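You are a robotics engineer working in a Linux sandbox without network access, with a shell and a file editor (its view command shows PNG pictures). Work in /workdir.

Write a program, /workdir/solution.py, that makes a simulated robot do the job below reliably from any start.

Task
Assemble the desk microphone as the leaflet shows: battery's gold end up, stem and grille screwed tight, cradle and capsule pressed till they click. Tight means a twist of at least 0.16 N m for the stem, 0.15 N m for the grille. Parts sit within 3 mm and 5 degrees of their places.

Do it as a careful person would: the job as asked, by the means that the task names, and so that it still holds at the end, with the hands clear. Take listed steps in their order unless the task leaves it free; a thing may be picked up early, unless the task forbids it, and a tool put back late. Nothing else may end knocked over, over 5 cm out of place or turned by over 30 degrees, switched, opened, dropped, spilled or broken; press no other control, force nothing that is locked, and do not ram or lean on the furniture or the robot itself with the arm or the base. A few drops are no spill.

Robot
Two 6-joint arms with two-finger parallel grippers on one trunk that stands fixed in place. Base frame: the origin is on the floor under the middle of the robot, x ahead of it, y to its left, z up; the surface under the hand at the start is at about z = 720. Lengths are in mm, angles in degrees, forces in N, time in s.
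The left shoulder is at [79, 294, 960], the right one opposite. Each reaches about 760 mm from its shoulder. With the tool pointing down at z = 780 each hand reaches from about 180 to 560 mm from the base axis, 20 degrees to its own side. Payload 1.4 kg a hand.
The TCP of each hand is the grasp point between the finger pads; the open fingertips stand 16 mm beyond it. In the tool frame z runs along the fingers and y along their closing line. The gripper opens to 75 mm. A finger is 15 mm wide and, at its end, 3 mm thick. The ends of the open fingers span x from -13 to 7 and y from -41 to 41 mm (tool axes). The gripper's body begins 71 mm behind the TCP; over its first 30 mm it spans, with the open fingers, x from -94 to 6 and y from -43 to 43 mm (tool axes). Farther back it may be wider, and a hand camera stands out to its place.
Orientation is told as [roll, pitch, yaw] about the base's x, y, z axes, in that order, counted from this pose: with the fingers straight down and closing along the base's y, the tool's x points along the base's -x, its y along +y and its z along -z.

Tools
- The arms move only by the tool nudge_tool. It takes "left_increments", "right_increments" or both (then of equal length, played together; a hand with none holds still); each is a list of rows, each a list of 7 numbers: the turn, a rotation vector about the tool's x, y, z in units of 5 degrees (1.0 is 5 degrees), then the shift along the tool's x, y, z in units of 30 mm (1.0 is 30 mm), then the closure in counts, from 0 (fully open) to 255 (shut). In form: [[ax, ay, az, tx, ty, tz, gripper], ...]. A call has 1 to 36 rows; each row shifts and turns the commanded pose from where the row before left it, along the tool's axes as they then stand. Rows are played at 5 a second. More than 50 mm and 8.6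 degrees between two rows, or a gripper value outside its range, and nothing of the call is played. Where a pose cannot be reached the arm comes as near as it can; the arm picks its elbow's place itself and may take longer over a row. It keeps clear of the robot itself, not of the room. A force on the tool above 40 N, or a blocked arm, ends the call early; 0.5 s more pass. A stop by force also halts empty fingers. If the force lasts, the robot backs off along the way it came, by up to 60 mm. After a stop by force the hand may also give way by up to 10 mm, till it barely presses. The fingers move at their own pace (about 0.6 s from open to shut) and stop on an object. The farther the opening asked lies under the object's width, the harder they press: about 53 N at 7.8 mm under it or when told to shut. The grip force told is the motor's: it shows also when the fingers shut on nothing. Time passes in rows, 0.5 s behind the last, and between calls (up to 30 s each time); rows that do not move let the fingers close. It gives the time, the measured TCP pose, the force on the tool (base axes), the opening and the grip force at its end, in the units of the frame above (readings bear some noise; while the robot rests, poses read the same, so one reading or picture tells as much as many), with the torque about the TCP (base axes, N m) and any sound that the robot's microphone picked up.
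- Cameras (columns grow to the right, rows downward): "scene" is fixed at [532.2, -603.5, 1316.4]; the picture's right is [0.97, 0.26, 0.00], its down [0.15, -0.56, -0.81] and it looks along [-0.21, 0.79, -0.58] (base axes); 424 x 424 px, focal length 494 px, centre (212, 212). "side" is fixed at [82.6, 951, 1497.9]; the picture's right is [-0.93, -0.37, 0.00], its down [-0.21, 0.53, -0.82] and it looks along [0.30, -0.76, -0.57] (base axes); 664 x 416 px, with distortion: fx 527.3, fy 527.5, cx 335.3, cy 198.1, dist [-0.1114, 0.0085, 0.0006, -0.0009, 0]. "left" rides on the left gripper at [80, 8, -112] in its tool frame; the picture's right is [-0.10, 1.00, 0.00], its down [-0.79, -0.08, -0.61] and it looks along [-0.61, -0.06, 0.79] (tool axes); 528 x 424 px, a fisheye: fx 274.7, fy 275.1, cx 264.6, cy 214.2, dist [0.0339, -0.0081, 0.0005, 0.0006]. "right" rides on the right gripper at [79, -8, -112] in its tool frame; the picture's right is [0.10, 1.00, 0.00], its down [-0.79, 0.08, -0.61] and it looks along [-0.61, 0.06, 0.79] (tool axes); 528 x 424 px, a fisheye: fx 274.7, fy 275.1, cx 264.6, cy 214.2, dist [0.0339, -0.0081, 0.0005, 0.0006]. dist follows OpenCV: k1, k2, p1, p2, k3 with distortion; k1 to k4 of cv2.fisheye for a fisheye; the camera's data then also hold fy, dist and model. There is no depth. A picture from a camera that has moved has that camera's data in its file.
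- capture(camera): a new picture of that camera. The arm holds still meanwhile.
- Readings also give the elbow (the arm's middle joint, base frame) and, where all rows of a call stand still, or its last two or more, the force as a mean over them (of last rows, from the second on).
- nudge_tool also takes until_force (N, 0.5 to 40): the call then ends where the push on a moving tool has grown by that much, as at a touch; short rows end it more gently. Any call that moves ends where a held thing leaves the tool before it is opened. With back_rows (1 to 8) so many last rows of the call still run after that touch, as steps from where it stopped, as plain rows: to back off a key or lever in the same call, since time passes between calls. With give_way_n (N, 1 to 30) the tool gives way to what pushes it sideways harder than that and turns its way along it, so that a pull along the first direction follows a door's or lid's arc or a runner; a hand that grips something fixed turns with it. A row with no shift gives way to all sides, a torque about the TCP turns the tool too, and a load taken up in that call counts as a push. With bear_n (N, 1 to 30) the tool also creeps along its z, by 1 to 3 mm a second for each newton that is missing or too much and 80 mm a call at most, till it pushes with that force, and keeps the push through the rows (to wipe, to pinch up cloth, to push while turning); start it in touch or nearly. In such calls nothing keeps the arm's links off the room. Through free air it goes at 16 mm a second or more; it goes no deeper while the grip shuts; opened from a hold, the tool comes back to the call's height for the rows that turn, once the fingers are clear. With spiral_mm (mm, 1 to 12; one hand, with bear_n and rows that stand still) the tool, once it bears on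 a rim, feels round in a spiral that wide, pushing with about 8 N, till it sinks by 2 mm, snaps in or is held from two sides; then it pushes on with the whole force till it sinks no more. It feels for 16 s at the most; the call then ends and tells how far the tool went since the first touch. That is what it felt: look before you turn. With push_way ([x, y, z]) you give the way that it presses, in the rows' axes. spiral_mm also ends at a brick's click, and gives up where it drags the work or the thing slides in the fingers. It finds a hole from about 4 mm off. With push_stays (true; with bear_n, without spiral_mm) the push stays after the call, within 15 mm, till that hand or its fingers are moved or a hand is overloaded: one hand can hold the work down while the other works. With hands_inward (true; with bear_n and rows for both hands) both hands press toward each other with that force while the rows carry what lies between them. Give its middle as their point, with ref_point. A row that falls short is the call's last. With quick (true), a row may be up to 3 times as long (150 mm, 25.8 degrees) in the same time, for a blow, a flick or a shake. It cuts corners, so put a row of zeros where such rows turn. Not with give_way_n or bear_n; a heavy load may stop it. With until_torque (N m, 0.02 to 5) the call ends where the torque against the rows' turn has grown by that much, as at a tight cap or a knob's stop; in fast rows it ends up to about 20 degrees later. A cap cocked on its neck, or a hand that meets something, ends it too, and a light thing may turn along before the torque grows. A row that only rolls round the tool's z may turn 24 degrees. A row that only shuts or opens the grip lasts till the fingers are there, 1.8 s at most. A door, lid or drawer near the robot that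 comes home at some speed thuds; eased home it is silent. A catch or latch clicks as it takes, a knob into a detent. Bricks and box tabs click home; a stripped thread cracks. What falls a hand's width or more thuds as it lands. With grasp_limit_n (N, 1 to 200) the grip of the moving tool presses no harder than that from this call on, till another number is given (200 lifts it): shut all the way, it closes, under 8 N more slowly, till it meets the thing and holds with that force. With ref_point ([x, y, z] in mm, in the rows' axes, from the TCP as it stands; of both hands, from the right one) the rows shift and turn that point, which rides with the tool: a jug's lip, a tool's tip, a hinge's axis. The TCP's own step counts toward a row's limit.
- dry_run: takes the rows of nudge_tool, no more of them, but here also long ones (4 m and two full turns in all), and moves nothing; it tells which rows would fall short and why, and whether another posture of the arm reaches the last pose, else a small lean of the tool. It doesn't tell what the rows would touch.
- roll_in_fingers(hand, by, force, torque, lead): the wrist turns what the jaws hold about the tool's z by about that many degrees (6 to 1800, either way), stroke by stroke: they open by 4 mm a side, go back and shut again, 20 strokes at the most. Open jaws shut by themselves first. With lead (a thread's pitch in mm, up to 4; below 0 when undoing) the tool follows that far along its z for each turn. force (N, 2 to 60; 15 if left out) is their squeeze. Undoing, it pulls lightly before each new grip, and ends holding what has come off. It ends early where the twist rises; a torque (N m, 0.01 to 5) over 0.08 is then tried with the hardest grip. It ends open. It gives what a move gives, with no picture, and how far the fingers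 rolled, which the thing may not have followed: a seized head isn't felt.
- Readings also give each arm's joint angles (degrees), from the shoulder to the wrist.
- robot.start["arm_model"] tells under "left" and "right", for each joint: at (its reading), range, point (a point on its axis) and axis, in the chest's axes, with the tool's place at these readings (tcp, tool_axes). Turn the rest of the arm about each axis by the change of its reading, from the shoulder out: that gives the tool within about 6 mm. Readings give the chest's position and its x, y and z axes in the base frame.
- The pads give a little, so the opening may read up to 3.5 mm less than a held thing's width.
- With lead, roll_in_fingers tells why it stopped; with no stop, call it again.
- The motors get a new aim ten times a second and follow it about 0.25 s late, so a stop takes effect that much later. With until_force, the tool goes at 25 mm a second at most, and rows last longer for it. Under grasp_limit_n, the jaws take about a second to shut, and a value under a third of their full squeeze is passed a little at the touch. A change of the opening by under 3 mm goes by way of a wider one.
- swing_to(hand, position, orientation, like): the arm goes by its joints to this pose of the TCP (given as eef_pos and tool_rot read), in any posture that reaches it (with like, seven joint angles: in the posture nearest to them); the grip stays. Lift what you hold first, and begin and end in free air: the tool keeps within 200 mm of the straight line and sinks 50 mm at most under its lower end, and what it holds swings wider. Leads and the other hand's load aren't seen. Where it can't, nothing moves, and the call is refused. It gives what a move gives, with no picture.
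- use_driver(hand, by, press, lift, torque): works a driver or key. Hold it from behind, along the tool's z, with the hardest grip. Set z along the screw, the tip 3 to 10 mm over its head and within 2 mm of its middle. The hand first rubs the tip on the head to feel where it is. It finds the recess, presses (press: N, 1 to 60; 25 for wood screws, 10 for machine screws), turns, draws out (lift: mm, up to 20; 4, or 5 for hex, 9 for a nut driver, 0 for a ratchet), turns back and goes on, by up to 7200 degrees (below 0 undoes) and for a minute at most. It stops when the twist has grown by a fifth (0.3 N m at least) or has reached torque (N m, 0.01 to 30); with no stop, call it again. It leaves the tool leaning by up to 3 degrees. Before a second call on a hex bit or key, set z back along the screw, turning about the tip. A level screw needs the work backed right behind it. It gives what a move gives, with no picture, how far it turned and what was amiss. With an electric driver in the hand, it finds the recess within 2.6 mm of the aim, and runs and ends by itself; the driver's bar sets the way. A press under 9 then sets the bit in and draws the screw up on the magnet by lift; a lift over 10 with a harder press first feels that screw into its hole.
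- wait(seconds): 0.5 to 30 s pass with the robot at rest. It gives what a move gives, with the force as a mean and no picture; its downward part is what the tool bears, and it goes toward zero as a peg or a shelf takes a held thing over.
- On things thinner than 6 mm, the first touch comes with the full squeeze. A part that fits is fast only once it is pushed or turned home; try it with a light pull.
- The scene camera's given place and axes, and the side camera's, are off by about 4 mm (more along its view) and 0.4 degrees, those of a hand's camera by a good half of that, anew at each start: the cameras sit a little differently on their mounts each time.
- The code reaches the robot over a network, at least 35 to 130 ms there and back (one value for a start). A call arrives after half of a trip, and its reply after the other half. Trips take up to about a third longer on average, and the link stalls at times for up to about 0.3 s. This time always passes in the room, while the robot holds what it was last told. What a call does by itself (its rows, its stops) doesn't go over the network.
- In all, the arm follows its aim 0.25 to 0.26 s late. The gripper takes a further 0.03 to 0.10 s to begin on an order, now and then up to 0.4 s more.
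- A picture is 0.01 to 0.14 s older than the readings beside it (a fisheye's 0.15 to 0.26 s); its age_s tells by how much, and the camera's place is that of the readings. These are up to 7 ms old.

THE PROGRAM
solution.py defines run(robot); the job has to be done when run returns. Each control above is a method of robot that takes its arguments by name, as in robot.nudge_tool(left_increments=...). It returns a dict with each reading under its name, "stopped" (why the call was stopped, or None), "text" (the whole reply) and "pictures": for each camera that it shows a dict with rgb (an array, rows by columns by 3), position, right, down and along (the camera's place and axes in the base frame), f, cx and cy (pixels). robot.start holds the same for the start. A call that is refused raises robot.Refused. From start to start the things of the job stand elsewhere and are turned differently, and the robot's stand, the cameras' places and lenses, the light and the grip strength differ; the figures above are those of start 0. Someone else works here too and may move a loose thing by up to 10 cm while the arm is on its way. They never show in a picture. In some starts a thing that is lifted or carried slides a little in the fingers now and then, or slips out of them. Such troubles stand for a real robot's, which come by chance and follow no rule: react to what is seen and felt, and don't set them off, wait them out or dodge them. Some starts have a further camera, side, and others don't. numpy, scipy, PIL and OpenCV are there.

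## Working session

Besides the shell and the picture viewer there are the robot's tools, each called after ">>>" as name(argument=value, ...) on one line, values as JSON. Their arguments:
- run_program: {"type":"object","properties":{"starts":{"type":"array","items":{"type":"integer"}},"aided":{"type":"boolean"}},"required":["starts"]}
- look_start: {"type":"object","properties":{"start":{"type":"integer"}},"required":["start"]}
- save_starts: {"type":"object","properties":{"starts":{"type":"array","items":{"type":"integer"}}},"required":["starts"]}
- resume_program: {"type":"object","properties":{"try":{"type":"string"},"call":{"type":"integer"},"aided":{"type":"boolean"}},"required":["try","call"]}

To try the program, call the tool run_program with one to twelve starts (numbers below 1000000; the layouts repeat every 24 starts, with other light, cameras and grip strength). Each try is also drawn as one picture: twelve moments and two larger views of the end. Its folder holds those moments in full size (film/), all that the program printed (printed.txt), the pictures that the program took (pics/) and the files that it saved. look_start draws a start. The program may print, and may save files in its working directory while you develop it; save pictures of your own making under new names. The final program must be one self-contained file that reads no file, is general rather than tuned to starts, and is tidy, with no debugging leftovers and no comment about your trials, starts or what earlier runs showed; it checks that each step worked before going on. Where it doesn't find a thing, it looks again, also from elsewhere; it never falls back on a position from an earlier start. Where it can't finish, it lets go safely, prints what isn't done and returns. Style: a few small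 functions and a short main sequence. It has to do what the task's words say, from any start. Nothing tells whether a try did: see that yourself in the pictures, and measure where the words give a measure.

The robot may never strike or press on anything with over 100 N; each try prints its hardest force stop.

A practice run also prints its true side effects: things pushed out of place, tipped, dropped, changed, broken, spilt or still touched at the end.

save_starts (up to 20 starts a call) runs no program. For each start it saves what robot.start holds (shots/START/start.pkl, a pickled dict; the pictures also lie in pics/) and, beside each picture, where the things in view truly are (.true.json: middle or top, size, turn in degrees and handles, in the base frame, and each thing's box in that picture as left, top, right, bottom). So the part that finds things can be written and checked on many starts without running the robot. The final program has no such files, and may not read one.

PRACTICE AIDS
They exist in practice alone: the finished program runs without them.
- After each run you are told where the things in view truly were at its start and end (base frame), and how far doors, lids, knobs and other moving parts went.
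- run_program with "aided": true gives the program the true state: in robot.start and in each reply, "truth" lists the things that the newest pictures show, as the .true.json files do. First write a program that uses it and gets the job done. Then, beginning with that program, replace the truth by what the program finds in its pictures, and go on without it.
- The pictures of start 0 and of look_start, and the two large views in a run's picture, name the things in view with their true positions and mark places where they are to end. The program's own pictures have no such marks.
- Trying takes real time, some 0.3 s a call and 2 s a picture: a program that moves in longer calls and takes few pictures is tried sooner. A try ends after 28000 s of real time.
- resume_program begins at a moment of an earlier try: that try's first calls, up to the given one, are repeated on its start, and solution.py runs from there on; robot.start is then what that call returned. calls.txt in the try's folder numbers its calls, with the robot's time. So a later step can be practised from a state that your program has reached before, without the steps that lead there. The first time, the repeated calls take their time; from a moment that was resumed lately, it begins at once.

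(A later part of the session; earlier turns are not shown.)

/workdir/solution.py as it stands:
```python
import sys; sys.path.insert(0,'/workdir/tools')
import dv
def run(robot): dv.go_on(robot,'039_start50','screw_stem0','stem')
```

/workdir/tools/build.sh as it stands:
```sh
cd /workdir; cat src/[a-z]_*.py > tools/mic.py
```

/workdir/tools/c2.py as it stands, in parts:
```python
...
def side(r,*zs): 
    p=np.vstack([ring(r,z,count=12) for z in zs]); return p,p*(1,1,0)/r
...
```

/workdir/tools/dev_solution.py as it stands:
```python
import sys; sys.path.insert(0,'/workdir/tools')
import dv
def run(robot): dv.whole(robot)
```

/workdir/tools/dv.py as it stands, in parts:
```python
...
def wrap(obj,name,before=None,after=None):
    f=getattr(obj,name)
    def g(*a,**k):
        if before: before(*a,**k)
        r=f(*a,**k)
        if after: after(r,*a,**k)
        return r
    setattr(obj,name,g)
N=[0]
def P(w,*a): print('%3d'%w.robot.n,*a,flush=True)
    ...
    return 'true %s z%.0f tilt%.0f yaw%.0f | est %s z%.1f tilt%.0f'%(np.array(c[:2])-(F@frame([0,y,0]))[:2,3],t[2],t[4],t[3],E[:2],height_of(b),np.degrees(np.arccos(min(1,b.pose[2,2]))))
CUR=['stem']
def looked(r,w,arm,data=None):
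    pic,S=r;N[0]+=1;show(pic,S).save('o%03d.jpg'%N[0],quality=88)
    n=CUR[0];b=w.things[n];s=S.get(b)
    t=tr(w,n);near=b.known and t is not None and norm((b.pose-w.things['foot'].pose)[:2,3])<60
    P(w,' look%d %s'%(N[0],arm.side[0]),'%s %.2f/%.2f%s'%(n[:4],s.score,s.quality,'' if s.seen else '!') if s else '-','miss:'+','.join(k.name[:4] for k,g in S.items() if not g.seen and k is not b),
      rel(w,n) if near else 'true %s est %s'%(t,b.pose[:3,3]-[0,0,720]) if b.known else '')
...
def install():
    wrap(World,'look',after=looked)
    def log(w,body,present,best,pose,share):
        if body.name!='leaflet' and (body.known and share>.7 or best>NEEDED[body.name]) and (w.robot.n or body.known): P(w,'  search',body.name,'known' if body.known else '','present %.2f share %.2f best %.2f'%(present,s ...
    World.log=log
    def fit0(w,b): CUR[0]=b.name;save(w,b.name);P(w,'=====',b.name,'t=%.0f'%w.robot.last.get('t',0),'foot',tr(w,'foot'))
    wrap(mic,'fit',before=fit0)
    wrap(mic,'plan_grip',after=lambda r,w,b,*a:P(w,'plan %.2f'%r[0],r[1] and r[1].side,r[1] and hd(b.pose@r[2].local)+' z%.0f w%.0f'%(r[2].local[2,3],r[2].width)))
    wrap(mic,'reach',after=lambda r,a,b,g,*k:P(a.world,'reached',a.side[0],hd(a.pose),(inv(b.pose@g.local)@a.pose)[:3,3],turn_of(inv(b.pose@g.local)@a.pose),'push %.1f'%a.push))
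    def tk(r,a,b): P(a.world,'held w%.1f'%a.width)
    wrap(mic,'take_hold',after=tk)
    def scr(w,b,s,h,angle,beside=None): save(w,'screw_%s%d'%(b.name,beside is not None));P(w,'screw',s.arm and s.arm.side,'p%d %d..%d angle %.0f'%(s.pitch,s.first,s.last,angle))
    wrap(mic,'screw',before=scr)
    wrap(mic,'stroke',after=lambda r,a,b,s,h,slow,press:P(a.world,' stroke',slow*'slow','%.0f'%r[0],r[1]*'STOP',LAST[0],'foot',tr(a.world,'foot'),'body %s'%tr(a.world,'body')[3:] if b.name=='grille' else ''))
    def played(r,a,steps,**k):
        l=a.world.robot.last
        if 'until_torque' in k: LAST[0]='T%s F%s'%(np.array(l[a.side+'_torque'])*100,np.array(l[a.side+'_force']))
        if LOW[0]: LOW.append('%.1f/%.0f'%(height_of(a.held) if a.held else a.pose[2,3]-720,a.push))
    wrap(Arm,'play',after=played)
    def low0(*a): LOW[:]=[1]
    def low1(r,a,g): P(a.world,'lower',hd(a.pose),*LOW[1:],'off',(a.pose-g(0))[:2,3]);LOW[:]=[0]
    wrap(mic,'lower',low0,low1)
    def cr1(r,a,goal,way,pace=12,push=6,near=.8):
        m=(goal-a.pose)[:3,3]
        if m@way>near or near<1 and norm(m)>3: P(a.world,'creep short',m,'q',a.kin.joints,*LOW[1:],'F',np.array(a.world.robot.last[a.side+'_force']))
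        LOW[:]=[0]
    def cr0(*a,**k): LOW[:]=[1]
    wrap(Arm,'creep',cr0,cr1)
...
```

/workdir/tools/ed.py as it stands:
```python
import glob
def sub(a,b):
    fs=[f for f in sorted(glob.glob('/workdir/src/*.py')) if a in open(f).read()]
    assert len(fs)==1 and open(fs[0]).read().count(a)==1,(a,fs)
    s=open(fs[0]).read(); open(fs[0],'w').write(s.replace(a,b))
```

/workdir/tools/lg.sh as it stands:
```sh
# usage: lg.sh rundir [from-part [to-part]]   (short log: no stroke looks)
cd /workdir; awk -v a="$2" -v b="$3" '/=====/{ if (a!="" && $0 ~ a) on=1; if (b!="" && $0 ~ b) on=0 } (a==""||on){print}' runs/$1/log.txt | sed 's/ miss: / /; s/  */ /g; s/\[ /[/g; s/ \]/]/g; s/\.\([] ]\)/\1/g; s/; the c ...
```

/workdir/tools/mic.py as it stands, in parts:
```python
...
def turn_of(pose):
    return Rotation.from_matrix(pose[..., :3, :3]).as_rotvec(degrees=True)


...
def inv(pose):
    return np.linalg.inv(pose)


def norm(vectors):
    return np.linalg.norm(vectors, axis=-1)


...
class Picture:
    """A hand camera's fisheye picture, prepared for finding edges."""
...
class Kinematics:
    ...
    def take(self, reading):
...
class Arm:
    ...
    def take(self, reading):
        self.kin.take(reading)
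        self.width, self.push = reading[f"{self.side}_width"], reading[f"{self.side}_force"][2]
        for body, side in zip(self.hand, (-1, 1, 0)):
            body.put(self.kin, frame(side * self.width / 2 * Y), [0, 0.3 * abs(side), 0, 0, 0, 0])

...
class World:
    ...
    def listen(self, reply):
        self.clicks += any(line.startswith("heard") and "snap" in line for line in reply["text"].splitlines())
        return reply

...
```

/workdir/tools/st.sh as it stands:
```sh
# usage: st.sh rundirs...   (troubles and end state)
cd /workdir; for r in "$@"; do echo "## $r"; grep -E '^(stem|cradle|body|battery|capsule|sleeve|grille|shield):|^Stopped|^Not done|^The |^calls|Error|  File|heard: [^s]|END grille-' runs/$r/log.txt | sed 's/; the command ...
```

```bash
cd /workdir; cat > /tmp/e1.py <<'E'
from ed import sub
sub('''        picture = Picture(data or self.listen(self.robot.capture(camera=arm.side))["pictures"][arm.side])
''','''        picture = Picture(data or self.capture(arm))
''')
sub('''    def look(self, arm, data=None):''','''    def capture(self, arm):
        """A picture from the arm's camera, once the arm has come to rest."""
        self.take(self.robot.wait(seconds=0.5))
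        return self.listen(self.robot.capture(camera=arm.side))["pictures"][arm.side]

    def look(self, arm, data=None):''')
E
tools/py /tmp/e1.py; sh tools/build.sh; python - <<'E'
s=open('/workdir/tools/dv.py').read()
s=s.replace("    wrap(World,'look',after=looked)\n","""    wrap(World,'look',after=looked)
    def cap0(w,a): PRE[0]=a.kin.read
    def cap1(r,w,a): m=inv(PRE[0])@a.kin.read;PRE[1]=' settle %.1f/%.1f'%(norm(m[:3,3]),norm(turn_of(m))) if norm(m[:3,3])>.4 else ''
    wrap(World,'capture',cap0,cap1)
""")
s=s.replace("CUR=['stem']\n","CUR=['stem'];PRE=[0,'']\n").replace("P(w,' look%d %s'%(N[0],arm.side[0]),","P(w,' look%d %s'%(N[0],arm.side[0])+PRE[1],")
open('/workdir/tools/dv.py','w').write(s)
E
python - <<'E'
import re
L=[l.split() for l in open('/workdir/runs/039_start48/calls.txt') if l[0].isdigit()]
t=[0]+[float(l[1]) for l in L];k=['']+[l[3] for l in L]
import collections
d=collections.Counter();c=collections.Counter()
for i in range(1,len(t)):
    key=(k[i-1][:4],k[i][:4]);d[key]+=t[i]-t[i-1];c[key]+=1
for key,v in d.most_common(): print(key,c[key],round(v))
for m in re.findall(r'(\d+) ===== (\w+)',open('/workdir/runs/039_start48/log.txt').read()): print(m,t[int(m[0])])
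print(sorted([(round(t[i]-t[i-1]),i) for i in range(1,len(t))])[::-1][:25])
E
```

```text
('nudg', 'nudg') 348 560
('dry_', 'nudg') 42 242
('capt', 'nudg') 73 114
('capt', 'dry_') 23 31
('nudg', 'capt') 97 9
('nudg', 'dry_') 18 7
('', 'dry_') 1 5
('capt', 'capt') 1 0
('0', 'stem') 0
('158', 'cradle') 313.8
('197', 'body') 355.6
('242', 'battery') 405.3
('287', 'capsule') 459.0
('337', 'sleeve') 519.6
('384', 'grille') 570.9
('556', 'shield') 903.0
[(10, 506), (10, 488), (10, 482), (10, 476), (9, 500), (9, 494), (9, 464), (9, 141), (9, 127), (9, 95), (8, 577), (8, 558), (8, 518), (8, 458), (8, 403), (8, 308), (8, 292), (8, 247), (8, 216), (8, 134), (8, 101), (8, 39), (8, 9), (7, 470), (7, 446)]
```

```bash
cd /workdir; cp tools/dev_solution.py solution.py
```

```text
(no output)
```

>>> run_program(starts=[49,50,52,53,54,55], aided=true)

```text
start 49: the program ran to its end; ended at 320 s after 239 calls; force stops 0; side effects: none; picture: runs/041_start49/film.png
truly, at the start (base frame, mm): cast foot middle [543.0, 82.0, 735.0], turned -40.0 degrees; microphone body middle [414.0, 32.0, 755.0], turned -85.0 degrees; battery middle [456.0, -56.0, 745.0], turned -84.0 degrees; foam sleeve middle [730.0, -31.0, 736.0], turned -95.0 degrees; pop shield middle [431.0, 206.0, 812.0], turned -45.0 degrees; stem middle [406.0, 113.0, 744.0], turned 105.0 degrees; shock cradle middle [312.0, 143.0, 740.0], turned 151.0 degrees; capsule middle [562.0, -21.0, 736.0], turned 38.0 degrees; grille middle [631.0, -70.0, 743.0], turned 46.0 degrees; link plug middle [315.0, 336.0, 740.0], turned -45.0 degrees; camera bracket middle [193.0, 302.0, 725.0], turned -49.0 degrees; lock pin middle [271.0, 385.0, 727.0], turned -45.0 degrees; leaflet middle [642.0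, 232.0, 867.0], turned -45.0 degrees; lock pin middle [233.0, 424.0, 727.0], turned -45.0 degrees
truly, at the end (base frame, mm): cast foot middle [543.0, 82.0, 735.0], turned -40.0 degrees; microphone body middle [414.0, 32.0, 755.0], turned -85.0 degrees; battery middle [456.0, -56.0, 745.0], turned -84.0 degrees; foam sleeve middle [730.0, -31.0, 736.0], turned -95.0 degrees; pop shield middle [431.0, 206.0, 812.0], turned -45.0 degrees; stem middle [550.0, 91.0, 766.0], turned 162.0 degrees; shock cradle middle [312.0, 143.0, 740.0], turned 151.0 degrees; capsule middle [562.0, -21.0, 736.0], turned 38.0 degrees; grille middle [631.0, -70.0, 743.0], turned 46.0 degrees; leaflet middle [642.0, 232.0, 867.0], turned -45.0 degrees; link plug middle [315.0, 336.0, 740.0], turned -45.0 degrees; lock pin middle [271.0, 385.0, 727.0], turned -45.0 degrees; camera bracket middle [193.0, 302.0, 725.0], turned -49.0 degrees

start 50: the program ran to its end; ended at 600 s after 405 calls; force stops 0; side effects: none; picture: runs/041_start50/film.png
truly, at the start (base frame, mm): cast foot middle [497.0, -2.0, 735.0], turned -73.0 degrees; microphone body middle [488.0, -136.0, 755.0], turned 68.0 degrees; battery middle [512.0, 154.0, 745.0], turned 121.0 degrees; foam sleeve middle [608.0, -117.0, 736.0], turned 104.0 degrees; pop shield middle [550.0, 141.0, 812.0], turned -90.0 degrees; stem middle [621.0, 105.0, 744.0], turned -16.0 degrees; shock cradle middle [421.0, 199.0, 740.0], turned 3.0 degrees; capsule middle [471.0, 102.0, 736.0], turned -112.0 degrees; grille middle [531.0, -211.0, 743.0], turned 154.0 degrees; camera bracket middle [450.0, 377.0, 725.0], turned -94.0 degrees; link plug middle [560.0, 315.0, 740.0], turned -90.0 degrees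; leaflet middle [719.0, 10.0, 867.0], turned -90.0 degrees; lock pin middle [564.0, 380.0, 727.0], turned -90.0 degrees
truly, at the end (base frame, mm): cast foot middle [499.0, -2.0, 735.0], turned -72.0 degrees; microphone body middle [509.0, 2.0, 827.0], turned 78.0 degrees; battery middle [420.0, 175.0, 745.0], turned 37.0 degrees; foam sleeve middle [608.0, -117.0, 736.0], turned 104.0 degrees; pop shield middle [550.0, 141.0, 812.0], turned -90.0 degrees; stem middle [510.0, 2.0, 762.0], turned -24.0 degrees; shock cradle middle [510.0, 2.0, 795.0], turned -15.0 degrees; capsule middle [471.0, 102.0, 736.0], turned -112.0 degrees; grille middle [531.0, -211.0, 743.0], turned 154.0 degrees; thumb nut middle [411.0, 510.0, 733.0], turned -90.0 degrees; camera bracket middle [450.0, 377.0, 725.0], turned -94.0 degrees; lock pin middle [564.0, 380.0, 727.0], turned -90.0 degrees; lock pin middle [564.0, 435.0, 727.0], turned -90.0 degrees; link plug middle [560.0, 315.0, 740.0], turned -90.0 degrees

start 52: the program ran to its end; ended at 1049 s after 715 calls; force stops 0; side effects: none; picture: runs/041_start52/film.png
truly, at the start (base frame, mm): cast foot middle [352.0, -30.0, 735.0], turned -29.0 degrees; microphone body middle [305.0, -222.0, 755.0], turned 81.0 degrees; battery middle [456.0, -8.0, 745.0], turned 108.0 degrees; foam sleeve middle [476.0, -273.0, 736.0], turned 2.0 degrees; pop shield middle [450.0, 91.0, 812.0], turned -90.0 degrees; stem middle [491.0, -60.0, 744.0], turned -70.0 degrees; shock cradle middle [321.0, 153.0, 740.0], turned -48.0 degrees; capsule middle [390.0, -240.0, 736.0], turned -17.0 degrees; grille middle [476.0, -125.0, 743.0], turned -2.0 degrees; link plug middle [460.0, 265.0, 740.0], turned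 -90.0 degrees; camera bracket middle [350.0, 327.0, 725.0], turned -94.0 degrees; lock pin middle [464.0, 330.0, 727.0], turned -90.0 degrees; leaflet middle [619.0, -40.0, 867.0], turned -90.0 degrees; lock pin middle [464.0, 385.0, 727.0], turned -90.0 degrees; thumb nut middle [311.0, 460.0, 733.0], turned -90.0 degrees
truly, at the end (base frame, mm): cast foot middle [351.0, -29.0, 735.0], turned -28.0 degrees; microphone body middle [357.0, -19.0, 827.0], turned -68.0 degrees; battery middle [358.0, -19.0, 850.0], turned -85.0 degrees; pop shield middle [396.0, 158.0, 725.0], turned -170.0 degrees; stem middle [357.0, -19.0, 762.0], turned 168.0 degrees; shock cradle middle [357.0, -19.0, 795.0], turned -28.0 degrees; capsule middle [357.0, -19.0, 872.0], turned 6.0 degrees; grille middle [357.0, -19.0, 877.0], turned 149.0 degrees; thumb nut middle [311.0, 460.0, 733.0], turned -90.0 degrees; camera bracket middle [350.0, 327.0, 725.0], turned -94.0 degrees; lock pin middle [464.0, 385.0, 727.0], turned -90.0 degrees; lock pin middle [464.0, 330.0, 727.0], turned -90.0 degrees; link plug middle [462.0, 267.0, 741.0], turned -89.0 degrees; spacer plate middle [321.0, 700.0, 726.0], turned -87.0 degrees; leaflet middle [619.0, 510.0, 867.0], turned -90.0 degrees; gripper body middle [403.0, 700.0, 753.0], turned -92.0 degrees

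start 53: the program ran to its end; ended at 1087 s after 693 calls; force stops 0; side effects: none; picture: runs/041_start53/film.png
truly, at the start (base frame, mm): cast foot middle [313.0, 4.0, 735.0], turned -112.0 degrees; microphone body middle [462.0, -228.0, 755.0], turned -68.0 degrees; battery middle [273.0, -134.0, 745.0], turned 119.0 degrees; foam sleeve middle [327.0, -157.0, 736.0], turned -22.0 degrees; pop shield middle [350.0, 141.0, 812.0], turned -90.0 degrees; stem middle [279.0, 244.0, 744.0], turned 115.0 degrees; shock cradle middle [217.0, 137.0, 740.0], turned 171.0 degrees; capsule middle [206.0, 210.0, 736.0], turned -26.0 degrees; grille middle [192.0, -81.0, 743.0], turned -68.0 degrees; leaflet middle [501.0, 77.0, 867.0], turned -90.0 degrees; link plug middle [360.0, 315.0, 740.0], turned -90.0 degrees; camera bracket middle [250.0, 377.0, 725.0], turned -94.0 degrees; lock pin middle [364.0, 380.0, 727.0], turned -90.0 degrees; lock pin middle [364.0, 435.0, 727.0], turned -90.0 degrees
truly, at the end (base frame, mm): cast foot middle [314.0, 4.0, 735.0], turned -112.0 degrees; microphone body middle [324.0, 0.0, 827.0], turned -78.0 degrees; battery middle [324.0, -1.0, 850.0], turned -176.0 degrees; foam sleeve middle [324.0, 0.0, 878.0], turned 99.0 degrees; pop shield middle [271.0, 21.0, 812.0], turned -112.0 degrees; stem middle [324.0, -1.0, 762.0], turned 0.0 degrees; shock cradle middle [324.0, -1.0, 795.0], turned 39.0 degrees; capsule middle [324.0, 0.0, 872.0], turned 70.0 degrees; grille middle [324.0, 0.0, 877.0], turned 57.0 degrees; camera bracket middle [250.0, 377.0, 725.0], turned -94.0 degrees; thumb nut middle [211.0, 510.0, 733.0], turned -90.0 degrees; lock pin middle [364.0, 380.0, 727.0], turned -90.0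 degrees; lock pin middle [364.0, 435.0, 727.0], turned -90.0 degrees; link plug middle [360.0, 315.0, 740.0], turned -90.0 degrees; leaflet middle [519.0, 560.0, 867.0], turned -90.0 degrees; leaflet middle [501.0, 77.0, 867.0], turned -90.0 degrees

start 54: the program ran to its end; ended at 896 s after 619 calls; force stops 0; side effects: mic foam is still touched; picture: runs/041_start54/film.png
truly, at the start (base frame, mm): cast foot middle [505.0, 59.0, 735.0], turned 91.0 degrees; microphone body middle [534.0, -93.0, 755.0], turned 0.0 degrees; battery middle [566.0, 268.0, 745.0], turned -93.0 degrees; foam sleeve middle [556.0, 192.0, 736.0], turned 73.0 degrees; pop shield middle [500.0, 191.0, 812.0], turned -90.0 degrees; stem middle [414.0, 314.0, 744.0], turned -88.0 degrees; shock cradle middle [386.0, 157.0, 740.0], turned 156.0 degrees; capsule middle [444.0, -50.0, 736.0], turned 177.0 degrees; grille middle [424.0, -132.0, 743.0], turned 59.0 degrees; link plug middle [510.0, 365.0, 740.0], turned -90.0 degrees; camera bracket middle [400.0, 427.0, 725.0], turned -94.0 degrees; lock pin middle [514.0, 430.0, 727.0], turned -90.0 degrees; lock pin middle [514.0, 485.0, 727.0], turned -90.0 degrees; thumb nut middle [361.0, 560.0, 733.0], turned -90.0 degrees; leaflet middle [668.0, 57.0, 867.0], turned -88.0 degrees; leaflet middle [669.0, 610.0, 867.0], turned -90.0 degrees
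truly, at the end (base frame, mm): cast foot middle [490.0, 63.0, 735.0], turned 86.0 degrees; microphone body middle [479.0, 63.0, 827.0], turned 12.0 degrees; battery middle [479.0, 63.0, 850.0], turned -88.0 degrees; foam sleeve middle [345.0, 180.0, 807.0], turned -45.0 degrees; pop shield middle [500.0, 191.0, 812.0], turned -90.0 degrees; stem middle [478.0, 63.0, 762.0], turned -122.0 degrees; shock cradle middle [478.0, 63.0, 795.0], turned -84.0 degrees; capsule middle [479.0, 63.0, 874.0], turned -144.0 degrees; grille middle [424.0, -132.0, 743.0], turned 59.0 degrees; link plug middle [510.0, 365.0, 740.0], turned -90.0 degrees; camera bracket middle [400.0, 427.0, 725.0], turned -94.0 degrees; lock pin middle [514.0, 430.0, 727.0], turned -90.0 degrees; leaflet middle [669.0, 56.0, 867.0], turned -89.0 degrees; lock pin middle [514.0, 485.0, 727.0], turned -90.0 degrees; thumb nut middle [361.0, 560.0, 733.0], turned -90.0 degrees

start 55: the program ran to its end; ended at 1044 s after 725 calls; force stops 0; side effects: none; picture: runs/041_start55/film.png
truly, at the start (base frame, mm): cast foot middle [377.0, -58.0, 735.0], turned 75.0 degrees; microphone body middle [317.0, -217.0, 755.0], turned 174.0 degrees; battery middle [513.0, -189.0, 745.0], turned -162.0 degrees; foam sleeve middle [506.0, -272.0, 736.0], turned -179.0 degrees; pop shield middle [450.0, 91.0, 812.0], turned -90.0 degrees; stem middle [317.0, 44.0, 744.0], turned -148.0 degrees; shock cradle middle [330.0, 150.0, 740.0], turned -120.0 degrees; capsule middle [514.0, -107.0, 736.0], turned -11.0 degrees; grille middle [442.0, -254.0, 743.0], turned -159.0 degrees; link plug middle [460.0, 265.0, 740.0], turned -90.0 degrees; camera bracket middle [350.0, 327.0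, 725.0], turned -94.0 degrees; leaflet middle [619.0, -40.0, 867.0], turned -90.0 degrees; lock pin middle [464.0, 330.0, 727.0], turned -90.0 degrees; lock pin middle [464.0, 385.0, 727.0], turned -90.0 degrees; thumb nut middle [311.0, 460.0, 733.0], turned -90.0 degrees
truly, at the end (base frame, mm): cast foot middle [377.0, -58.0, 735.0], turned 75.0 degrees; microphone body middle [365.0, -55.0, 827.0], turned 35.0 degrees; battery middle [366.0, -55.0, 850.0], turned -88.0 degrees; foam sleeve middle [366.0, -54.0, 878.0], turned 101.0 degrees; pop shield middle [450.0, 91.0, 812.0], turned -90.0 degrees; stem middle [366.0, -55.0, 762.0], turned -78.0 degrees; shock cradle middle [366.0, -55.0, 795.0], turned 17.0 degrees; capsule middle [366.0, -55.0, 872.0], turned -85.0 degrees; grille middle [365.0, -55.0, 877.0], turned 113.0 degrees; thumb nut middle [311.0, 460.0, 733.0], turned -90.0 degrees; camera bracket middle [350.0, 327.0, 725.0], turned -94.0 degrees; lock pin middle [464.0, 385.0, 727.0], turned -90.0 degrees; lock pin middle [464.0, 330.0, 727.0], turned -90.0 degrees; link plug middle [460.0, 265.0, 740.0], turned -90.0 degrees; spacer plate middle [321.0, 700.0, 726.0], turned -87.0 degrees; gripper body middle [403.0, 700.0, 753.0], turned -92.0 degrees
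```

```bash
cd /workdir; sh tools/st.sh $(ls runs | tail -6); cat $(ls -d runs/* | tail -6 | sed 's,$,/log.txt,') | grep -o 'settle [0-9./]*' | awk '{split($2,a,"/"); b=int(a[1]); c[b]++} END{for(k in c) printf "%s:%s ",k,c[k]}'
```

```text
## 041_start49
stem: the left arm has fallen short
stem: the left arm can't reach that far
stem: the left arm has fallen short
 3 stem: the fingers don't get round the stem
 2 stem: row 1 steps farther than a row can; nothing moved
Stopped: the stem can't be fitted
The left hand stays where it is: row 1 steps farther than a row can; nothing moved
Not done: stem, cradle, body, battery, capsule, sleeve, grille, shield
END grille-body 131 stem-foot 202
calls 236 looks 33 real 322 cpu 45
ste [-0.4 0.2] z22 t0;cra [-238.4 52.2] z0 t0;bod [-136.4 -58.8] z0 t0;bat [-94.4 -146.8] z0 t0;cap [11.6 -111.8] z0 t0;sle [179.6 -121.8] z0 t0;gri [80.6 -160.8] z0 t0;shi [-82.1 159.6] z4 t0;
## 041_start50
stem: the fingers don't get round the stem
stem: the left arm has no clear way
stem: it doesn't go in
battery: it doesn't go in
Stopped: stopped in row 1 (left hand): the arm was blocked
Not done: battery, capsule, sleeve, grille, shield
END grille-body 76 stem-foot 48
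calls 405 looks 56 real 607 cpu 71
ste [0.1 0.4] z18 t0;cra [0.1 0.4] z54 t0;bod [-0.9 0.4] z71 t0;bat [-89.9 173.4] z0 t0;cap [-38.9 100.4] z0 t0;sle [98.1 -118.6] z0 t0;gri [21.1 -212.6] z0 t0;shi [95.2 157.4] z4 t0;
## 041_start52
stem: stopped in row 16 (left hand): the held thing left the tool
 2 body: it doesn't go in
battery: the fingers don't get round the battery
shield: the left arm can't reach that far
Stopped: the left arm can't reach that far
Not done: shield
END grille-body 217 stem-foot 196
calls 715 looks 98 real 1150 cpu 77
ste [0.6 -0.2] z18 t0;cra [0.6 -0.2] z54 t0;bod [0.6 -0.2] z71 t0;bat [1.6 -0.2] z105 t0;cap [0.6 -0.2] z136 t0;sle [0.6 -0.2] z142 t0;gri [0.6 -0.2] z133 t0;shi [66.8 228.1] z-1 t90;
## 041_start53
body: stopped in row 2 (right hand): the arm was blocked
The microphone is assembled.
END grille-body 135 stem-foot 112
calls 693 looks 96 real 1207 cpu 80
ste [-0.7 -0.7] z18 t0;cra [-0.7 -0.7] z54 t0;bod [-0.7 0.3] z71 t0;bat [-0.7 -0.7] z105 t0;cap [-0.7 0.3] z136 t0;sle [-0.7 0.3] z142 t0;gri [-0.7 0.3] z133 t0;shi [0.1 -0.4] z4 t0;
## 041_start54
 2 cradle: the foot isn't where it was
cradle: the left arm can't reach that far
cradle: this grip doesn't suit its place
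sleeve: the left arm has no clear way
sleeve: it doesn't go in
Stopped: the left arm has fallen short
 [618] heard: pop
The left hand stays where it is: the left arm has fallen short
Not done: sleeve, grille, shield
END grille-body 47 stem-foot 152
calls 619 looks 87 real 951 cpu 91
ste [-0.5 -0.8] z18 t0;cra [-0.5 -0.8] z54 t0;bod [0.5 -0.8] z71 t0;bat [0.5 -0.8] z105 t0;cap [0.5 -0.8] z138 t0;sle [-133.5 116.2] z66 t12;gri [-54.5 -195.8] z0 t0;shi [-36.4 131.2] z4 t0;
## 041_start55
 [489] heard: pop
shield: the left arm can't reach that far
Stopped: the left arm can't reach that far
Not done: shield
END grille-body 78 stem-foot 207
calls 725 looks 101 real 1166 cpu 91
ste [0.1 0.] z18 t0;cra [0.1 0.] z54 t0;bod [-0.9 0.] z71 t0;bat [0.1 0.] z105 t0;cap [0.1 0.] z136 t0;sle [0.1 1.] z142 t0;gri [-0.9 0.] z133 t0;shi [28.1 161.] z4 t0;
0:107 1:45 2:10 3:2 5:1 6:1 7:1 10:1 
```

```bash
cd /workdir; sh tools/lg.sh 041_start49 | sed -n '/lower/,$p' | grep -v "^END" | cut -c1-250 | sed 's/ true .*//' | head -70
```

```text
 91 lower p-13 h-130 30.0/-1 28.7/0 25.6/-0 25.3/2 25.4/3 24.9/5 24.4/7 off [-0.6 0.2]
 97 look18 l settle 0.4/0.0 stem 0.66/0.66
 97 screw left p10 10..-130 angle 2600
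103 look19 l settle 0.4/0.1 stem 0.69/0.71
108 look20 l settle 2.0/0.2 stem 0.67/0.75
112 reached l p10 h10 [-0.3 -0.1 0.5] [0 0 -0.2] push -3.0
118 stroke 139 T[-5 -6 11] F[-6.9 3.7 6.9] foot [543 82 0 -41 0] 
120 look21 l settle 1.4/0.1 stem 0.55/0.63
stem: the left arm has fallen short
131 screw left p10 0..-130 angle 2600
136 look22 l stem 0.67/0.72
141 look23 l settle 1.0/0.1 stem 0.65/0.72
144 reached l p10 h0 [0.9 0 -0.7] [0 -0.1 -0] push 0.5
150 stroke 130 T[12 47 6] F[5.5 -3.5 7.3] foot [543 82 0 -40 0] 
152 look24 l settle 0.6/0.1 stem 0.63/0.72
159 stroke 129 T[-3 12 8] F[-5 1.1 6.5] foot [543 82 0 -40 0] 
161 look25 l settle 0.8/0.1 stem 0.63/0.72
stem: the left arm can't reach that far
165 screw left p10 -5..-130 angle 2600
170 look26 l stem 0.69/0.72
175 look27 l stem 0.58/0.71
stem: the left arm has fallen short
181 screw left p20 55..-20 angle 2600
186 look28 l stem 0.54/0.65
191 look29 l settle 1.1/0.1 stem 0.61/0.74 miss:shie
194 creep short [4.6 1.2 1.6] q [-26 73.1 -55.5 -21.2 20.9 77.9] 64.5/1 61.4/-0 50.8/1 F [-10 5.8 0.6]
stem: the fingers don't get round the stem
197 screw left p20 55..-20 angle 2600
200 look30 l stem 0.57/0.68
205 look31 l stem 0.57/0.70
210 creep short [3.5 -1.9 5] q [-25.6 72.4 -53.4 -23 20.9 77.8] 60.7/-0 62.1/-0 54.1/-0 56.6/1 47.4/-1 F [-2.1 0.3 -0.9]
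stem: the fingers don't get round the stem
213 screw left p10 -20..-130 angle 2600
218 look32 l settle 0.6/0.0 stem 0.66/0.73
223 look33 l stem 0.63/0.68
227 creep short [3.4 -0.2 2.4] q [-24 80.5 -70.2 -20.7 1.4 1.3] 67.7/1 57.2/1 57.4/-2 50.4/-1 F [0.6 -0.7 -1.3]
stem: the fingers don't get round the stem
230 screw left p10 -5..-130 angle 2600
stem: row 1 steps farther than a row can; nothing moved
232 screw left p20 55..-20 angle 2600
stem: row 1 steps farther than a row can; nothing moved
Stopped: the stem can't be fitted
The left hand stays where it is: row 1 steps farther than a row can; nothing moved
Not done: stem, cradle, body, battery, capsule, sleeve, grille, shield
calls 236 looks 33 real 322 cpu 45
```

```bash
cd /workdir; sh tools/lg.sh 041_start50 stem cradle | sed -n '/plan/,/screw/p' | cut -c1-210 | head -40; echo ...; sh tools/lg.sh 041_start50 battery | grep -v "^END" | cut -c1-230 | head -50
```

```text
 21 plan 0.32 left p51 h-80 z26 w26
 28 look7 l settle 1.3/0.2 stem 0.56/0.56 miss:foot,hold,batt,shie true [621 105 0 -16 0] est [623.2 100.9 0]
 28 search foot known present 1.11 share 0.89 best 0.00 [497 -2 0 -73 0]
 28 search body known present 0.98 share 0.82 best 0.92 [501.7 -110.3] [488 -136 0 68 0]
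 28 search grille known present 0.75 share 0.89 best 0.75 [610 152.6] [531 -211 0 154 0]
 28 search stem known present 0.96 share 0.93 best 0.87 [620.3 143] [621 105 0 -16 0]
 33 look8 l settle 0.6/0.1 stem 0.43/0.22! miss:body,slee,caps,batt,shie true [621 105 0 -16 0] est [623.1 102.1 0]
 35 look9 l stem 0.47/0.25! miss:slee,caps,shie true [621 105 0 -16 0] est [622.9 101.8 0]
 35 search foot known present 0.89 share 0.86 best 0.00 [497 -2 0 -73 0]
 35 search body known present 0.85 share 0.78 best 0.00 [488 -136 0 68 0]
 35 search stem known present 0.80 share 0.93 best 0.76 [619.5 192.6] [621 105 0 -16 0]
 40 creep short [1.6 -1.3 4.3] q [-9.6 78.4 -50.5 -50.4 -46.9 -59] 40.1/-3 32.0/-1 30.0/0 29.1/0 21.7/2 F [-13.1 1.1 2.4]
stem: the fingers don't get round the stem
stem: the left arm has no clear way
 48 look10 l stem 0.49/0.74 true [621 105 0 -16 0] est [622.8 102.5 0]
 48 search foot present 0.00 share 1.00 best 1.73 [497.2 -3.1] [497 -2 0 -73 0]
 54 look11 r stem 0.52/0.56 true [621 105 0 -16 0] est [622.3 102 0]
 54 search holder known present 1.02 share 0.92 best 0.78 [603.1 -1.8] [550 141 4 -90 0]
 54 search cradle known present 1.15 share 0.88 best 0.85 [523.4 -45.7] [421 199 0 3 0]
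 54 search grille present 0.00 share 1.00 best 1.39 [529 -220.1] [531 -211 0 154 0]
 54 plan 0.19 right p51 h55 z35 w26
 59 look12 r stem 0.37/0.27! true [621 105 0 -16 0] est [622.3 102.2 0]
 59 search holder known present 0.85 share 1.00 best 0.70 [726.6 -35.1] [550 141 4 -90 0]
 59 search stem known present 0.80 share 0.93 best 0.79 [606.6 -9.4] [621 105 0 -16 0]
 64 look13 r settle 1.5/0.1 stem 0.46/0.40 miss:shie true [621 105 0 -16 0] est [621.1 100.6 0]
 68 reached r p51 h55 [1.3 0.1 -0.1] [-0.1 0.2 0.1] push 1.9
 69 held w24.6
 73 look14 r stem 0.72/0.62 true [620 103 18 -16 1] est [618.4 99.7 17.6]
 77 look15 r stem 0.77/0.72 true [1 1.6] z57 tilt1 yaw-54 | est [-2 -0.2] z57.5 tilt2
 77 search holder known present 1.02 share 0.78 best 0.80 [647.6 147.8] [550 141 4 -90 0]
 83 look16 r stem 0.73/0.70 true [2 4.6] z41 tilt3 yaw-54 | est [0.1 3.3] z41.6 tilt0
 87 look17 r stem 0.74/0.71 miss:shie true [1 0.6] z37 tilt3 yaw-54 | est [0.8 -0] z36.7 tilt1
 93 lower p56 h17 31.7/-1 29.9/2 30.1/2 29.7/3 29.1/5 28.7/8 off [3.5 2.3]
stem: it doesn't go in
 99 look18 r stem 0.74/0.76 true [1 0.6] z54 tilt4 yaw-25 | est [1.5 -0.4] z54.6 tilt0
 99 search holder known present 1.02 share 0.83 best 0.86 [639.2 12.6] [550 141 4 -90 0]
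 99 search cradle known present 1.09 share 0.91 best 0.89 [473 427] [421 199 0 3 0]
105 look19 r stem 0.72/0.72 true [0 -1.4] z43 tilt3 yaw-25 | est [-0.1 -2.2] z43.3 tilt1
110 look20 r stem 0.68/0.68 true [-1 -0.4] z34 tilt3 yaw-25 | est [-1.5 -1.1] z34.4 tilt0
115 lower p55 h47 30.9/1 26.5/-0 24.4/2 24.0/6 23.4/9 off [0.5 0.4]
...
324 ===== battery t=0 foot [498 -2 0 -72 0]
324 plan 0.69 left p51 h-0 z49 w14
331 look49 l batt 0.63/0.67 true [512 154 0 121 0] est [510.6 152.3 0]
331 search holder known present 1.13 share 0.92 best 0.98 [629.6 -3.2] [550 141 4 -90 0]
336 look50 l batt 0.60/0.53 true [512 154 0 121 0] est [510.6 152.3 0]
340 reached l p51 h-0 [0.2 0.2 -0.7] [0 0 0] push 1.5
341 held w12.9
345 look51 l settle 0.6/0.1 batt 0.67/0.58 miss:shie true [513 154 25 122 1] est [511.1 152.2 24.6]
349 look52 l batt 0.68/0.69 true [0.1 0.4] z168 tilt1 yaw90 | est [-1.3 1.2] z169.2 tilt0
355 look53 l batt 0.68/0.62 true [1.1 -1.6] z156 tilt0 yaw89 | est [0.3 -0.9] z155.9 tilt1
359 look54 l settle 0.5/0.0 batt 0.66/0.69 true [2.1 2.4] z146 tilt1 yaw90 | est [1.7 2.3] z146.6 tilt0
379 lower p54 h-32 144.2/1 139.1/0 136.6/3 136.3/1 136.1/3 136.4/3 135.7/3 135.8/2 135.6/4 135.2/5 135.0/5 134.8/6 134.3/7 133.8/11 133.7/10 133.2/12 132.7/12 132.3/13 131.8/15 131.4/17 off 
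battery: it doesn't go in
 [380] stopped in row 1 (left hand): the arm was blocked
Stopped: stopped in row 1 (left hand): the arm was blocked
384 look55 l batt 0.74/0.78 true [412 178 23 37 3] est [408.8 176.5 23.9]
396 creep short [-1.1 0.4 -1.3] q [-2.7 36.6 28 -75.2 -51.9 -75.3] 12.8/2 4.6/0 0.2/-0 -0.1/1 0.0/-1 -0.3/3 -0.3/3 -0.7/5 -1.0/5 -1.1/6 -1.4/6 -1.6/8 F [-0.3 0.2 8]
402 look56 l batt 0.72/0.68 true [420 175 0 37 0] est [418 172.4 0]
Not done: battery, capsule, sleeve, grille, shield
calls 405 looks 56 real 607 cpu 71
```

```bash
cd /workdir; sh tools/lg.sh 041_start52 stem cradle | sed -n '/plan/,/screw/p' | cut -c1-210 | head -30; echo ...; sh tools/lg.sh 041_start52 body capsule | cut -c1-230 | head -60; sh tools/lg.sh 041_start52 shield | grep -v "^END"| cut -c1-230 | head -30
```

```text
 0 plan 0.97 right p0 h115 z29 w26
 7 look3 r stem 0.55/0.64 true [491 -60 0 -70 0] est [495.3 -51.5 0]
 12 look4 r settle 0.4/0.0 stem 0.55/0.68 true [491 -60 0 -70 0] est [495.5 -51.6 0]
 16 reached r p-0 h115 [-0.4 -0.6 1.2] [0.3 0.2 -0] push -2.0
 17 held w25.0
 21 look5 r settle 0.5/0.1 stem 0.57/0.67 true [491 -60 25 -70 0] est [495.8 -51.4 24.7]
 26 look6 r stem 0.60/0.67 true [-0.6 1.9] z58 tilt2 yaw167 | est [-1.5 2.3] z59.3 tilt2
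 32 look7 r stem 0.62/0.66 true [0.4 -1.1] z41 tilt1 yaw167 | est [-0.2 -0.5] z42.2 tilt0
 36 look8 r stem 0.62/0.68 true [1.4 -1.1] z35 tilt0 yaw168 | est [0.8 -0.3] z35.3 tilt1
 42 lower p-1 h-7 33.6/-0 28.5/-2 25.2/0 25.0/2 24.8/4 24.6/7 off [-0.1 0.5]
 48 look9 r settle 1.4/0.1 stem 0.63/0.67 true [-0.6 -0.1] z24 tilt0 yaw168 | est [-0.2 0.3] z25.3 tilt0
 50 screw left p0 60..-110 angle 2600
...
211 ===== body t=0 foot [351 -29 0 -28 0]
211 plan 0.97 right p0 h20 z50 w42
218 look31 r body 0.56/0.59 true [305 -222 0 81 0] est [309.7 -216.2 0]
223 look32 r body 0.57/0.61 true [305 -222 0 81 0] est [309.7 -216.1 0]
227 reached r p-0 h20 [1 0.2 0.4] [0.1 0.3 -0.2] push 1.2
228 held w41.4
232 look33 r settle 0.8/0.1 body 0.25/0.10! true [303 -222 4 81 0] est [310.5 -215.7 24.9]
237 look34 r settle 0.6/0.0 body 0.39/0.25! true [-4.4 -0.2] z103 tilt1 yaw58 | est [1.7 -1.4] z123.7 tilt1
246 creep short [-0.2 -0.8 -5] q [38.1 40.4 -18 -20.8 0.7 -51.4] 117.7/-3 115.4/1 114.7/-0 114.6/1 114.5/2 114.7/5 114.2/5 114.2/6 114.0/8 F [-1.7 -0.9 7.6]
248 look35 r body 0.39/0.29! true [-7.4 2.8] z95 tilt1 yaw58 | est [-1 1.4] z114.9 tilt0
249 creep short [0.9 -1.3 -13.5] q [38.2 40.6 -18.1 -20.6 0.6 -51.4] 114.5/9 F [-0.5 -1.2 9.1]
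251 look36 r body 0.60/0.50 true [-7.4 2.8] z95 tilt1 yaw58 | est [-8.7 3.1] z99.5 tilt1
251 lower p-0 h-11 off [-8.4 2.6]
body: it doesn't go in
258 look37 r body 0.57/0.50 true [-2.4 -10.2] z94 tilt3 yaw-148 | est [-0.8 -11.2] z98.8 tilt3
260 look38 r body 0.57/0.53 true [-2.4 -10.2] z94 tilt3 yaw-148 | est [-0.7 -11.2] z98.5 tilt3
262 look39 r body 0.57/0.48 true [-2.4 -10.2] z94 tilt3 yaw-148 | est [-0.6 -11.2] z98.4 tilt3
266 lower p-0 h144 98.4/3 97.7/6 97.5/5 97.2/8 off [-0.8 -3.3]
body: it doesn't go in
272 look40 r body 0.61/0.65 true [-2.4 6.8] z115 tilt1 yaw-156 | est [-2.9 7.2] z115.9 tilt1
276 look41 r body 0.62/0.62 miss:hand true [-2.4 1.8] z110 tilt0 yaw-157 | est [-1.9 2.1] z111.0 tilt0
281 look42 r settle 0.6/0.2 body 0.62/0.59 true [-1.4 -0.2] z99 tilt0 yaw-157 | est [-1 -0.3] z100.4 tilt0
294 lower p0 h134 97.3/-1 93.6/-1 90.3/-1 85.7/-2 79.4/-3 78.3/-1 73.8/-2 72.7/-0 72.6/2 72.3/3 71.9/5 71.7/5 71.7/11 off [0.7 -0.1]
300 look43 r settle 0.5/0.2 body 0.71/0.68 true [-0.4 -0.2] z71 tilt0 yaw-157 | est [0.1 -0.2] z72.1 tilt1
300 ===== battery t=0 foot [351 -29 0 -28 0]
300 plan 0.94 left p12 h-45 z52 w14
308 look44 l batt 0.69/0.78 true [456 -8 0 108 0] est [453.8 4.4 0]
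313 look45 l batt 0.71/0.84 true [456 -8 0 108 0] est [454.2 4.2 0]
318 creep short [2.4 -1.5 3.2] q [-38.2 58.5 -25.8 -47.1 -2.8 -5.8] 61.4/1 57.9/0 52.9/0 53.4/-1 48.6/-1 F [2.5 -1.4 -0.7]
battery: the fingers don't get round the battery
321 plan 0.91 right p12 h-45 z52 w14
328 look46 r batt 0.68/0.78 true [456 -8 0 108 0] est [454.3 4.2 0]
333 look47 r batt 0.66/0.81 true [456 -8 0 108 0] est [454.3 4.1 0]
338 reached r p12 h-45 [1.9 1.4 1.1] [-0.3 0.1 -0.4] push -2.2
339 held w12.8
343 look48 r settle 1.2/0.2 batt 0.69/0.86 miss:stem true [457 -7 25 108 0] est [455.6 5 24.4]
347 look49 r batt 0.68/0.79 true [-0.4 -4.2] z170 tilt1 yaw-174 | est [0.4 -3] z170.3 tilt1
352 look50 r batt 0.65/0.73 true [-1.4 -0.2] z155 tilt0 yaw-174 | est [-0.7 0.9] z155.6 tilt0
356 look51 r settle 0.9/0.1 batt 0.62/0.69 true [-1.4 -0.2] z149 tilt0 yaw-174 | est [-1.2 0.5] z149.3 tilt0
366 lower p12 h34 148.3/2 142.6/0 140.1/1 135.3/-0 130.9/-0 127.5/0 124.7/0 119.8/2 116.4/2 112.4/1 off [0.6 -0.4]
371 look52 r batt 0.61/0.57 true [-0.4 -0.2] z105 tilt0 yaw-174 | est [-0.4 -0] z105.6 tilt0
671 ===== shield t=0 foot [351 -29 0 -28 0]
671 plan 0.95 left p12 h-89 z158 w8
679 look93 l shie 0.63/0.59 true [450 91 4 -90 0] est [443.6 102.8 4.1]
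683 look94 l settle 0.7/0.2 shie 0.68/0.58 true [450 91 4 -90 0] est [443.5 102.8 4.1]
687 reached l p12 h-89 [0.6 -0.5 -0.2] [0.5 0.1 -0.2] push -1.4
688 held w6.3
692 look95 l settle 2.4/0.2 shie 0.37/0.36 true [448 65 18 -90 19] est [443.6 101.1 29.4]
696 look96 l shie 0.56/0.34 true [348 -83 33 -28 19] est [359.1 -79.2 43.3]
shield: the left arm can't reach that far
Stopped: the left arm can't reach that far
702 look97 l shie 0.56/0.50 true [450 81 23 -90 5] est [443.7 97.6 31.5]
706 creep short [-0.2 0.6 -19] q [-33.7 45.8 -31.7 -15.2 0.9 -53.7] 22.4/3 21.9/6 20.6/6 20.1/12 F [0 -1.7 12.1]
712 look98 l settle 1.3/0.2 shie 0.45/0.26! true [396 158 -1 -170 90] est [443.9 103.2 4]
Not done: shield
calls 715 looks 98 real 1150 cpu 77
```

```bash
cd /workdir; sh tools/lg.sh 041_start54 cradle body | cut -c1-200 | head -44; echo ...; sh tools/lg.sh 041_start54 sleeve | grep -v "^END" | cut -c1-230 | head -50
```

```text
215 ===== cradle t=349 foot [503 61 0 90 0]
215 plan 0.90 left p12 h-70 z33 w53
221 look33 l crad 0.69/0.72 true [386 157 0 156 0] est [416 151.6 0]
226 look34 l crad 0.67/0.67 true [386 157 0 156 0] est [415.9 151.8 0]
230 reached l p12 h-70 [1.1 -0.3 0.6] [0.2 0.3 0] push 1.0
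231 held w52.8
235 look35 l crad 0.61/0.55 true [387 156 24 156 0] est [416.4 152.2 24.5]
239 look36 l settle 3.6/0.8 crad 0.65/0.66 miss:hold,body,gril,slee,caps,batt,stem,shie true [6.5 -7] z95 tilt2 yaw-161 | est [-1.2 -10.6] z87.2 tilt1
239 search foot known present 0.70 share 0.58 best 1.60 [510.2 56] [503 61 0 90 0]
239 search holder known present 0.53 share 0.56 best 1.37 [506.3 179.1] [500 191 4 -90 0]
239 search body known present 0.57 share 0.43 best 1.25 [535.2 -80.5] [534 -93 0 0 0]
239 search grille known present 0.70 share 0.94 best 1.22 [430.5 -117.4] [424 -132 0 59 0]
239 search sleeve known present 0.78 share 1.00 best 1.49 [561.2 181] [556 192 0 73 0]
239 search capsule known present 0.36 share 1.00 best 1.63 [451.5 -46.2] [444 -50 0 177 0]
cradle: the foot isn't where it was
245 look37 r - miss:body,batt,shie true [196 398 214 -134 12] est [223 399.8 231]
245 search holder known present 0.96 share 1.00 best 0.79 [619 493] [500 191 4 -90 0]
245 search battery known present 0.46 share 0.93 best 1.33 [566 248.1] [566 268 0 -93 0]
251 look38 l crad 0.61/0.47 miss:hold,body,slee,shie true [232 30 176 -143 9] est [256.8 21.5 184.6]
258 look39 r crad 0.20/0.12! miss:slee true [207 401 216 -135 10] est [233 404.3 230.8]
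258 search holder known present 1.02 share 0.71 best 0.80 [628.6 -65.9] [500 191 4 -90 0]
258 search sleeve known present 0.95 share 0.84 best 0.00 [556 192 0 73 0]
262 look40 r - miss:body,shie true [207 401 216 -135 10] est [233.1 404.1 230.9]
262 search holder known present 1.03 share 1.00 best 0.78 [645.5 385.9] [500 191 4 -90 0]
262 search body known present 0.61 share 0.85 best 1.22 [536.4 -88.4] [534 -93 0 0 0]
262 search grille present 0.00 share 1.00 best 1.28 [427.2 -134.2] [424 -132 0 59 0]
268 look41 l crad 0.66/0.64 miss:hold,body,gril,slee,caps,stem,shie true [-19.5 0] z94 tilt0 yaw-135 | est [0.8 0.2] z93.1 tilt1
268 search foot known present 1.08 share 0.52 best 1.46 [530.6 56] [503 61 0 90 0]
268 search holder known present 0.76 share 1.00 best 1.38 [527.7 188.5] [500 191 4 -90 0]
268 search body known present 1.00 share 0.85 best 1.37 [557.5 -99.3] [534 -93 0 0 0]
268 search grille known present 0.73 share 0.80 best 1.36 [449.3 -138.4] [424 -132 0 59 0]
268 search sleeve known present 0.78 share 0.83 best 1.50 [583.9 185.2] [556 192 0 73 0]
268 search capsule known present 0.47 share 1.00 best 1.67 [468.9 -57.9] [444 -50 0 177 0]
268 search battery known present 0.43 share 0.94 best 1.21 [587.4 260.3] [566 268 0 -93 0]
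cradle: the foot isn't where it was
272 look42 l settle 10.5/1.5 crad 0.71/0.75 miss:foot,hold,body,gril,slee,caps,batt,stem,shie true [34.5 -19] z132 tilt9 yaw-154 | est [-11.1 5.6] z69.9 tilt4
272 search holder known present 0.53 share 1.00 best 0.77 [378.1 -115.4] [500 191 4 -90 0]
272 search grille known present 0.28 share 0.93 best 0.97 [392.6 -38.6] [424 -132 0 59 0]
272 search sleeve known present 0.23 share 1.00 best 0.98 [497.2 200.6] [556 192 0 73 0]
272 search capsule known present 0.43 share 1.00 best 1.14 [405 5.8] [444 -50 0 177 0]
274 look43 l settle 6.0/1.5 crad 0.65/0.71 miss:batt,shie true [-21.5 12] z69 tilt4 yaw-155 | est [-14.5 9.8] z73.2 tilt4
276 look44 l crad 0.66/0.70 miss:batt,shie true [-21.5 12] z69 tilt4 yaw-155 | est [-14.9 10.1] z73.1 tilt4
cradle: the left arm can't reach that far
285 look45 r - true [204 399 215 -134 10] est [230.5 402.9 230.1]
...
563 ===== sleeve t=0 foot [503 61 0 90 0]
563 plan 0.40 left p-35 h90 z30 w35
569 look82 l settle 0.6/0.2 slee 0.79/1.00 true [556 192 0 73 0] est [582.5 188.1 0]
574 look83 l settle 0.7/0.2 slee 0.77/1.00 miss:stem true [556 192 0 73 0] est [582.5 188.1 0]
578 reached l p-35 h90 [-2.1 1.2 -0.1] [-0 0 0.1] push 0.3
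579 held w33.8
583 look84 l settle 1.3/0.0 slee 0.77/1.00 miss:stem true [557 191 26 73 0] est [583.3 188.2 26.1]
sleeve: the left arm has no clear way
589 look85 l settle 0.4/0.1 slee 0.76/0.92 miss:crad true [5.5 5] z199 tilt1 yaw-157 | est [2.9 6] z199.9 tilt3
593 look86 l slee 0.81/0.97 miss:crad true [3.5 2] z187 tilt4 yaw-157 | est [1.3 2.8] z188.8 tilt0
597 look87 l slee 0.78/0.92 true [1.5 1] z180 tilt4 yaw-157 | est [-1.2 -0.1] z182.6 tilt0
614 lower p-40 h-140 181.8/2 175.2/1 170.6/-1 170.3/2 170.0/2 169.7/2 169.2/3 168.8/4 167.1/5 166.8/7 166.5/8 165.7/8 165.5/12 164.9/12 164.6/14 163.6/15 162.8/16 off [0.8 -0.1]
sleeve: it doesn't go in
Stopped: the left arm has fallen short
 [618] heard: pop
The left hand stays where it is: the left arm has fallen short
Not done: sleeve, grille, shield
calls 619 looks 87 real 951 cpu 91
```

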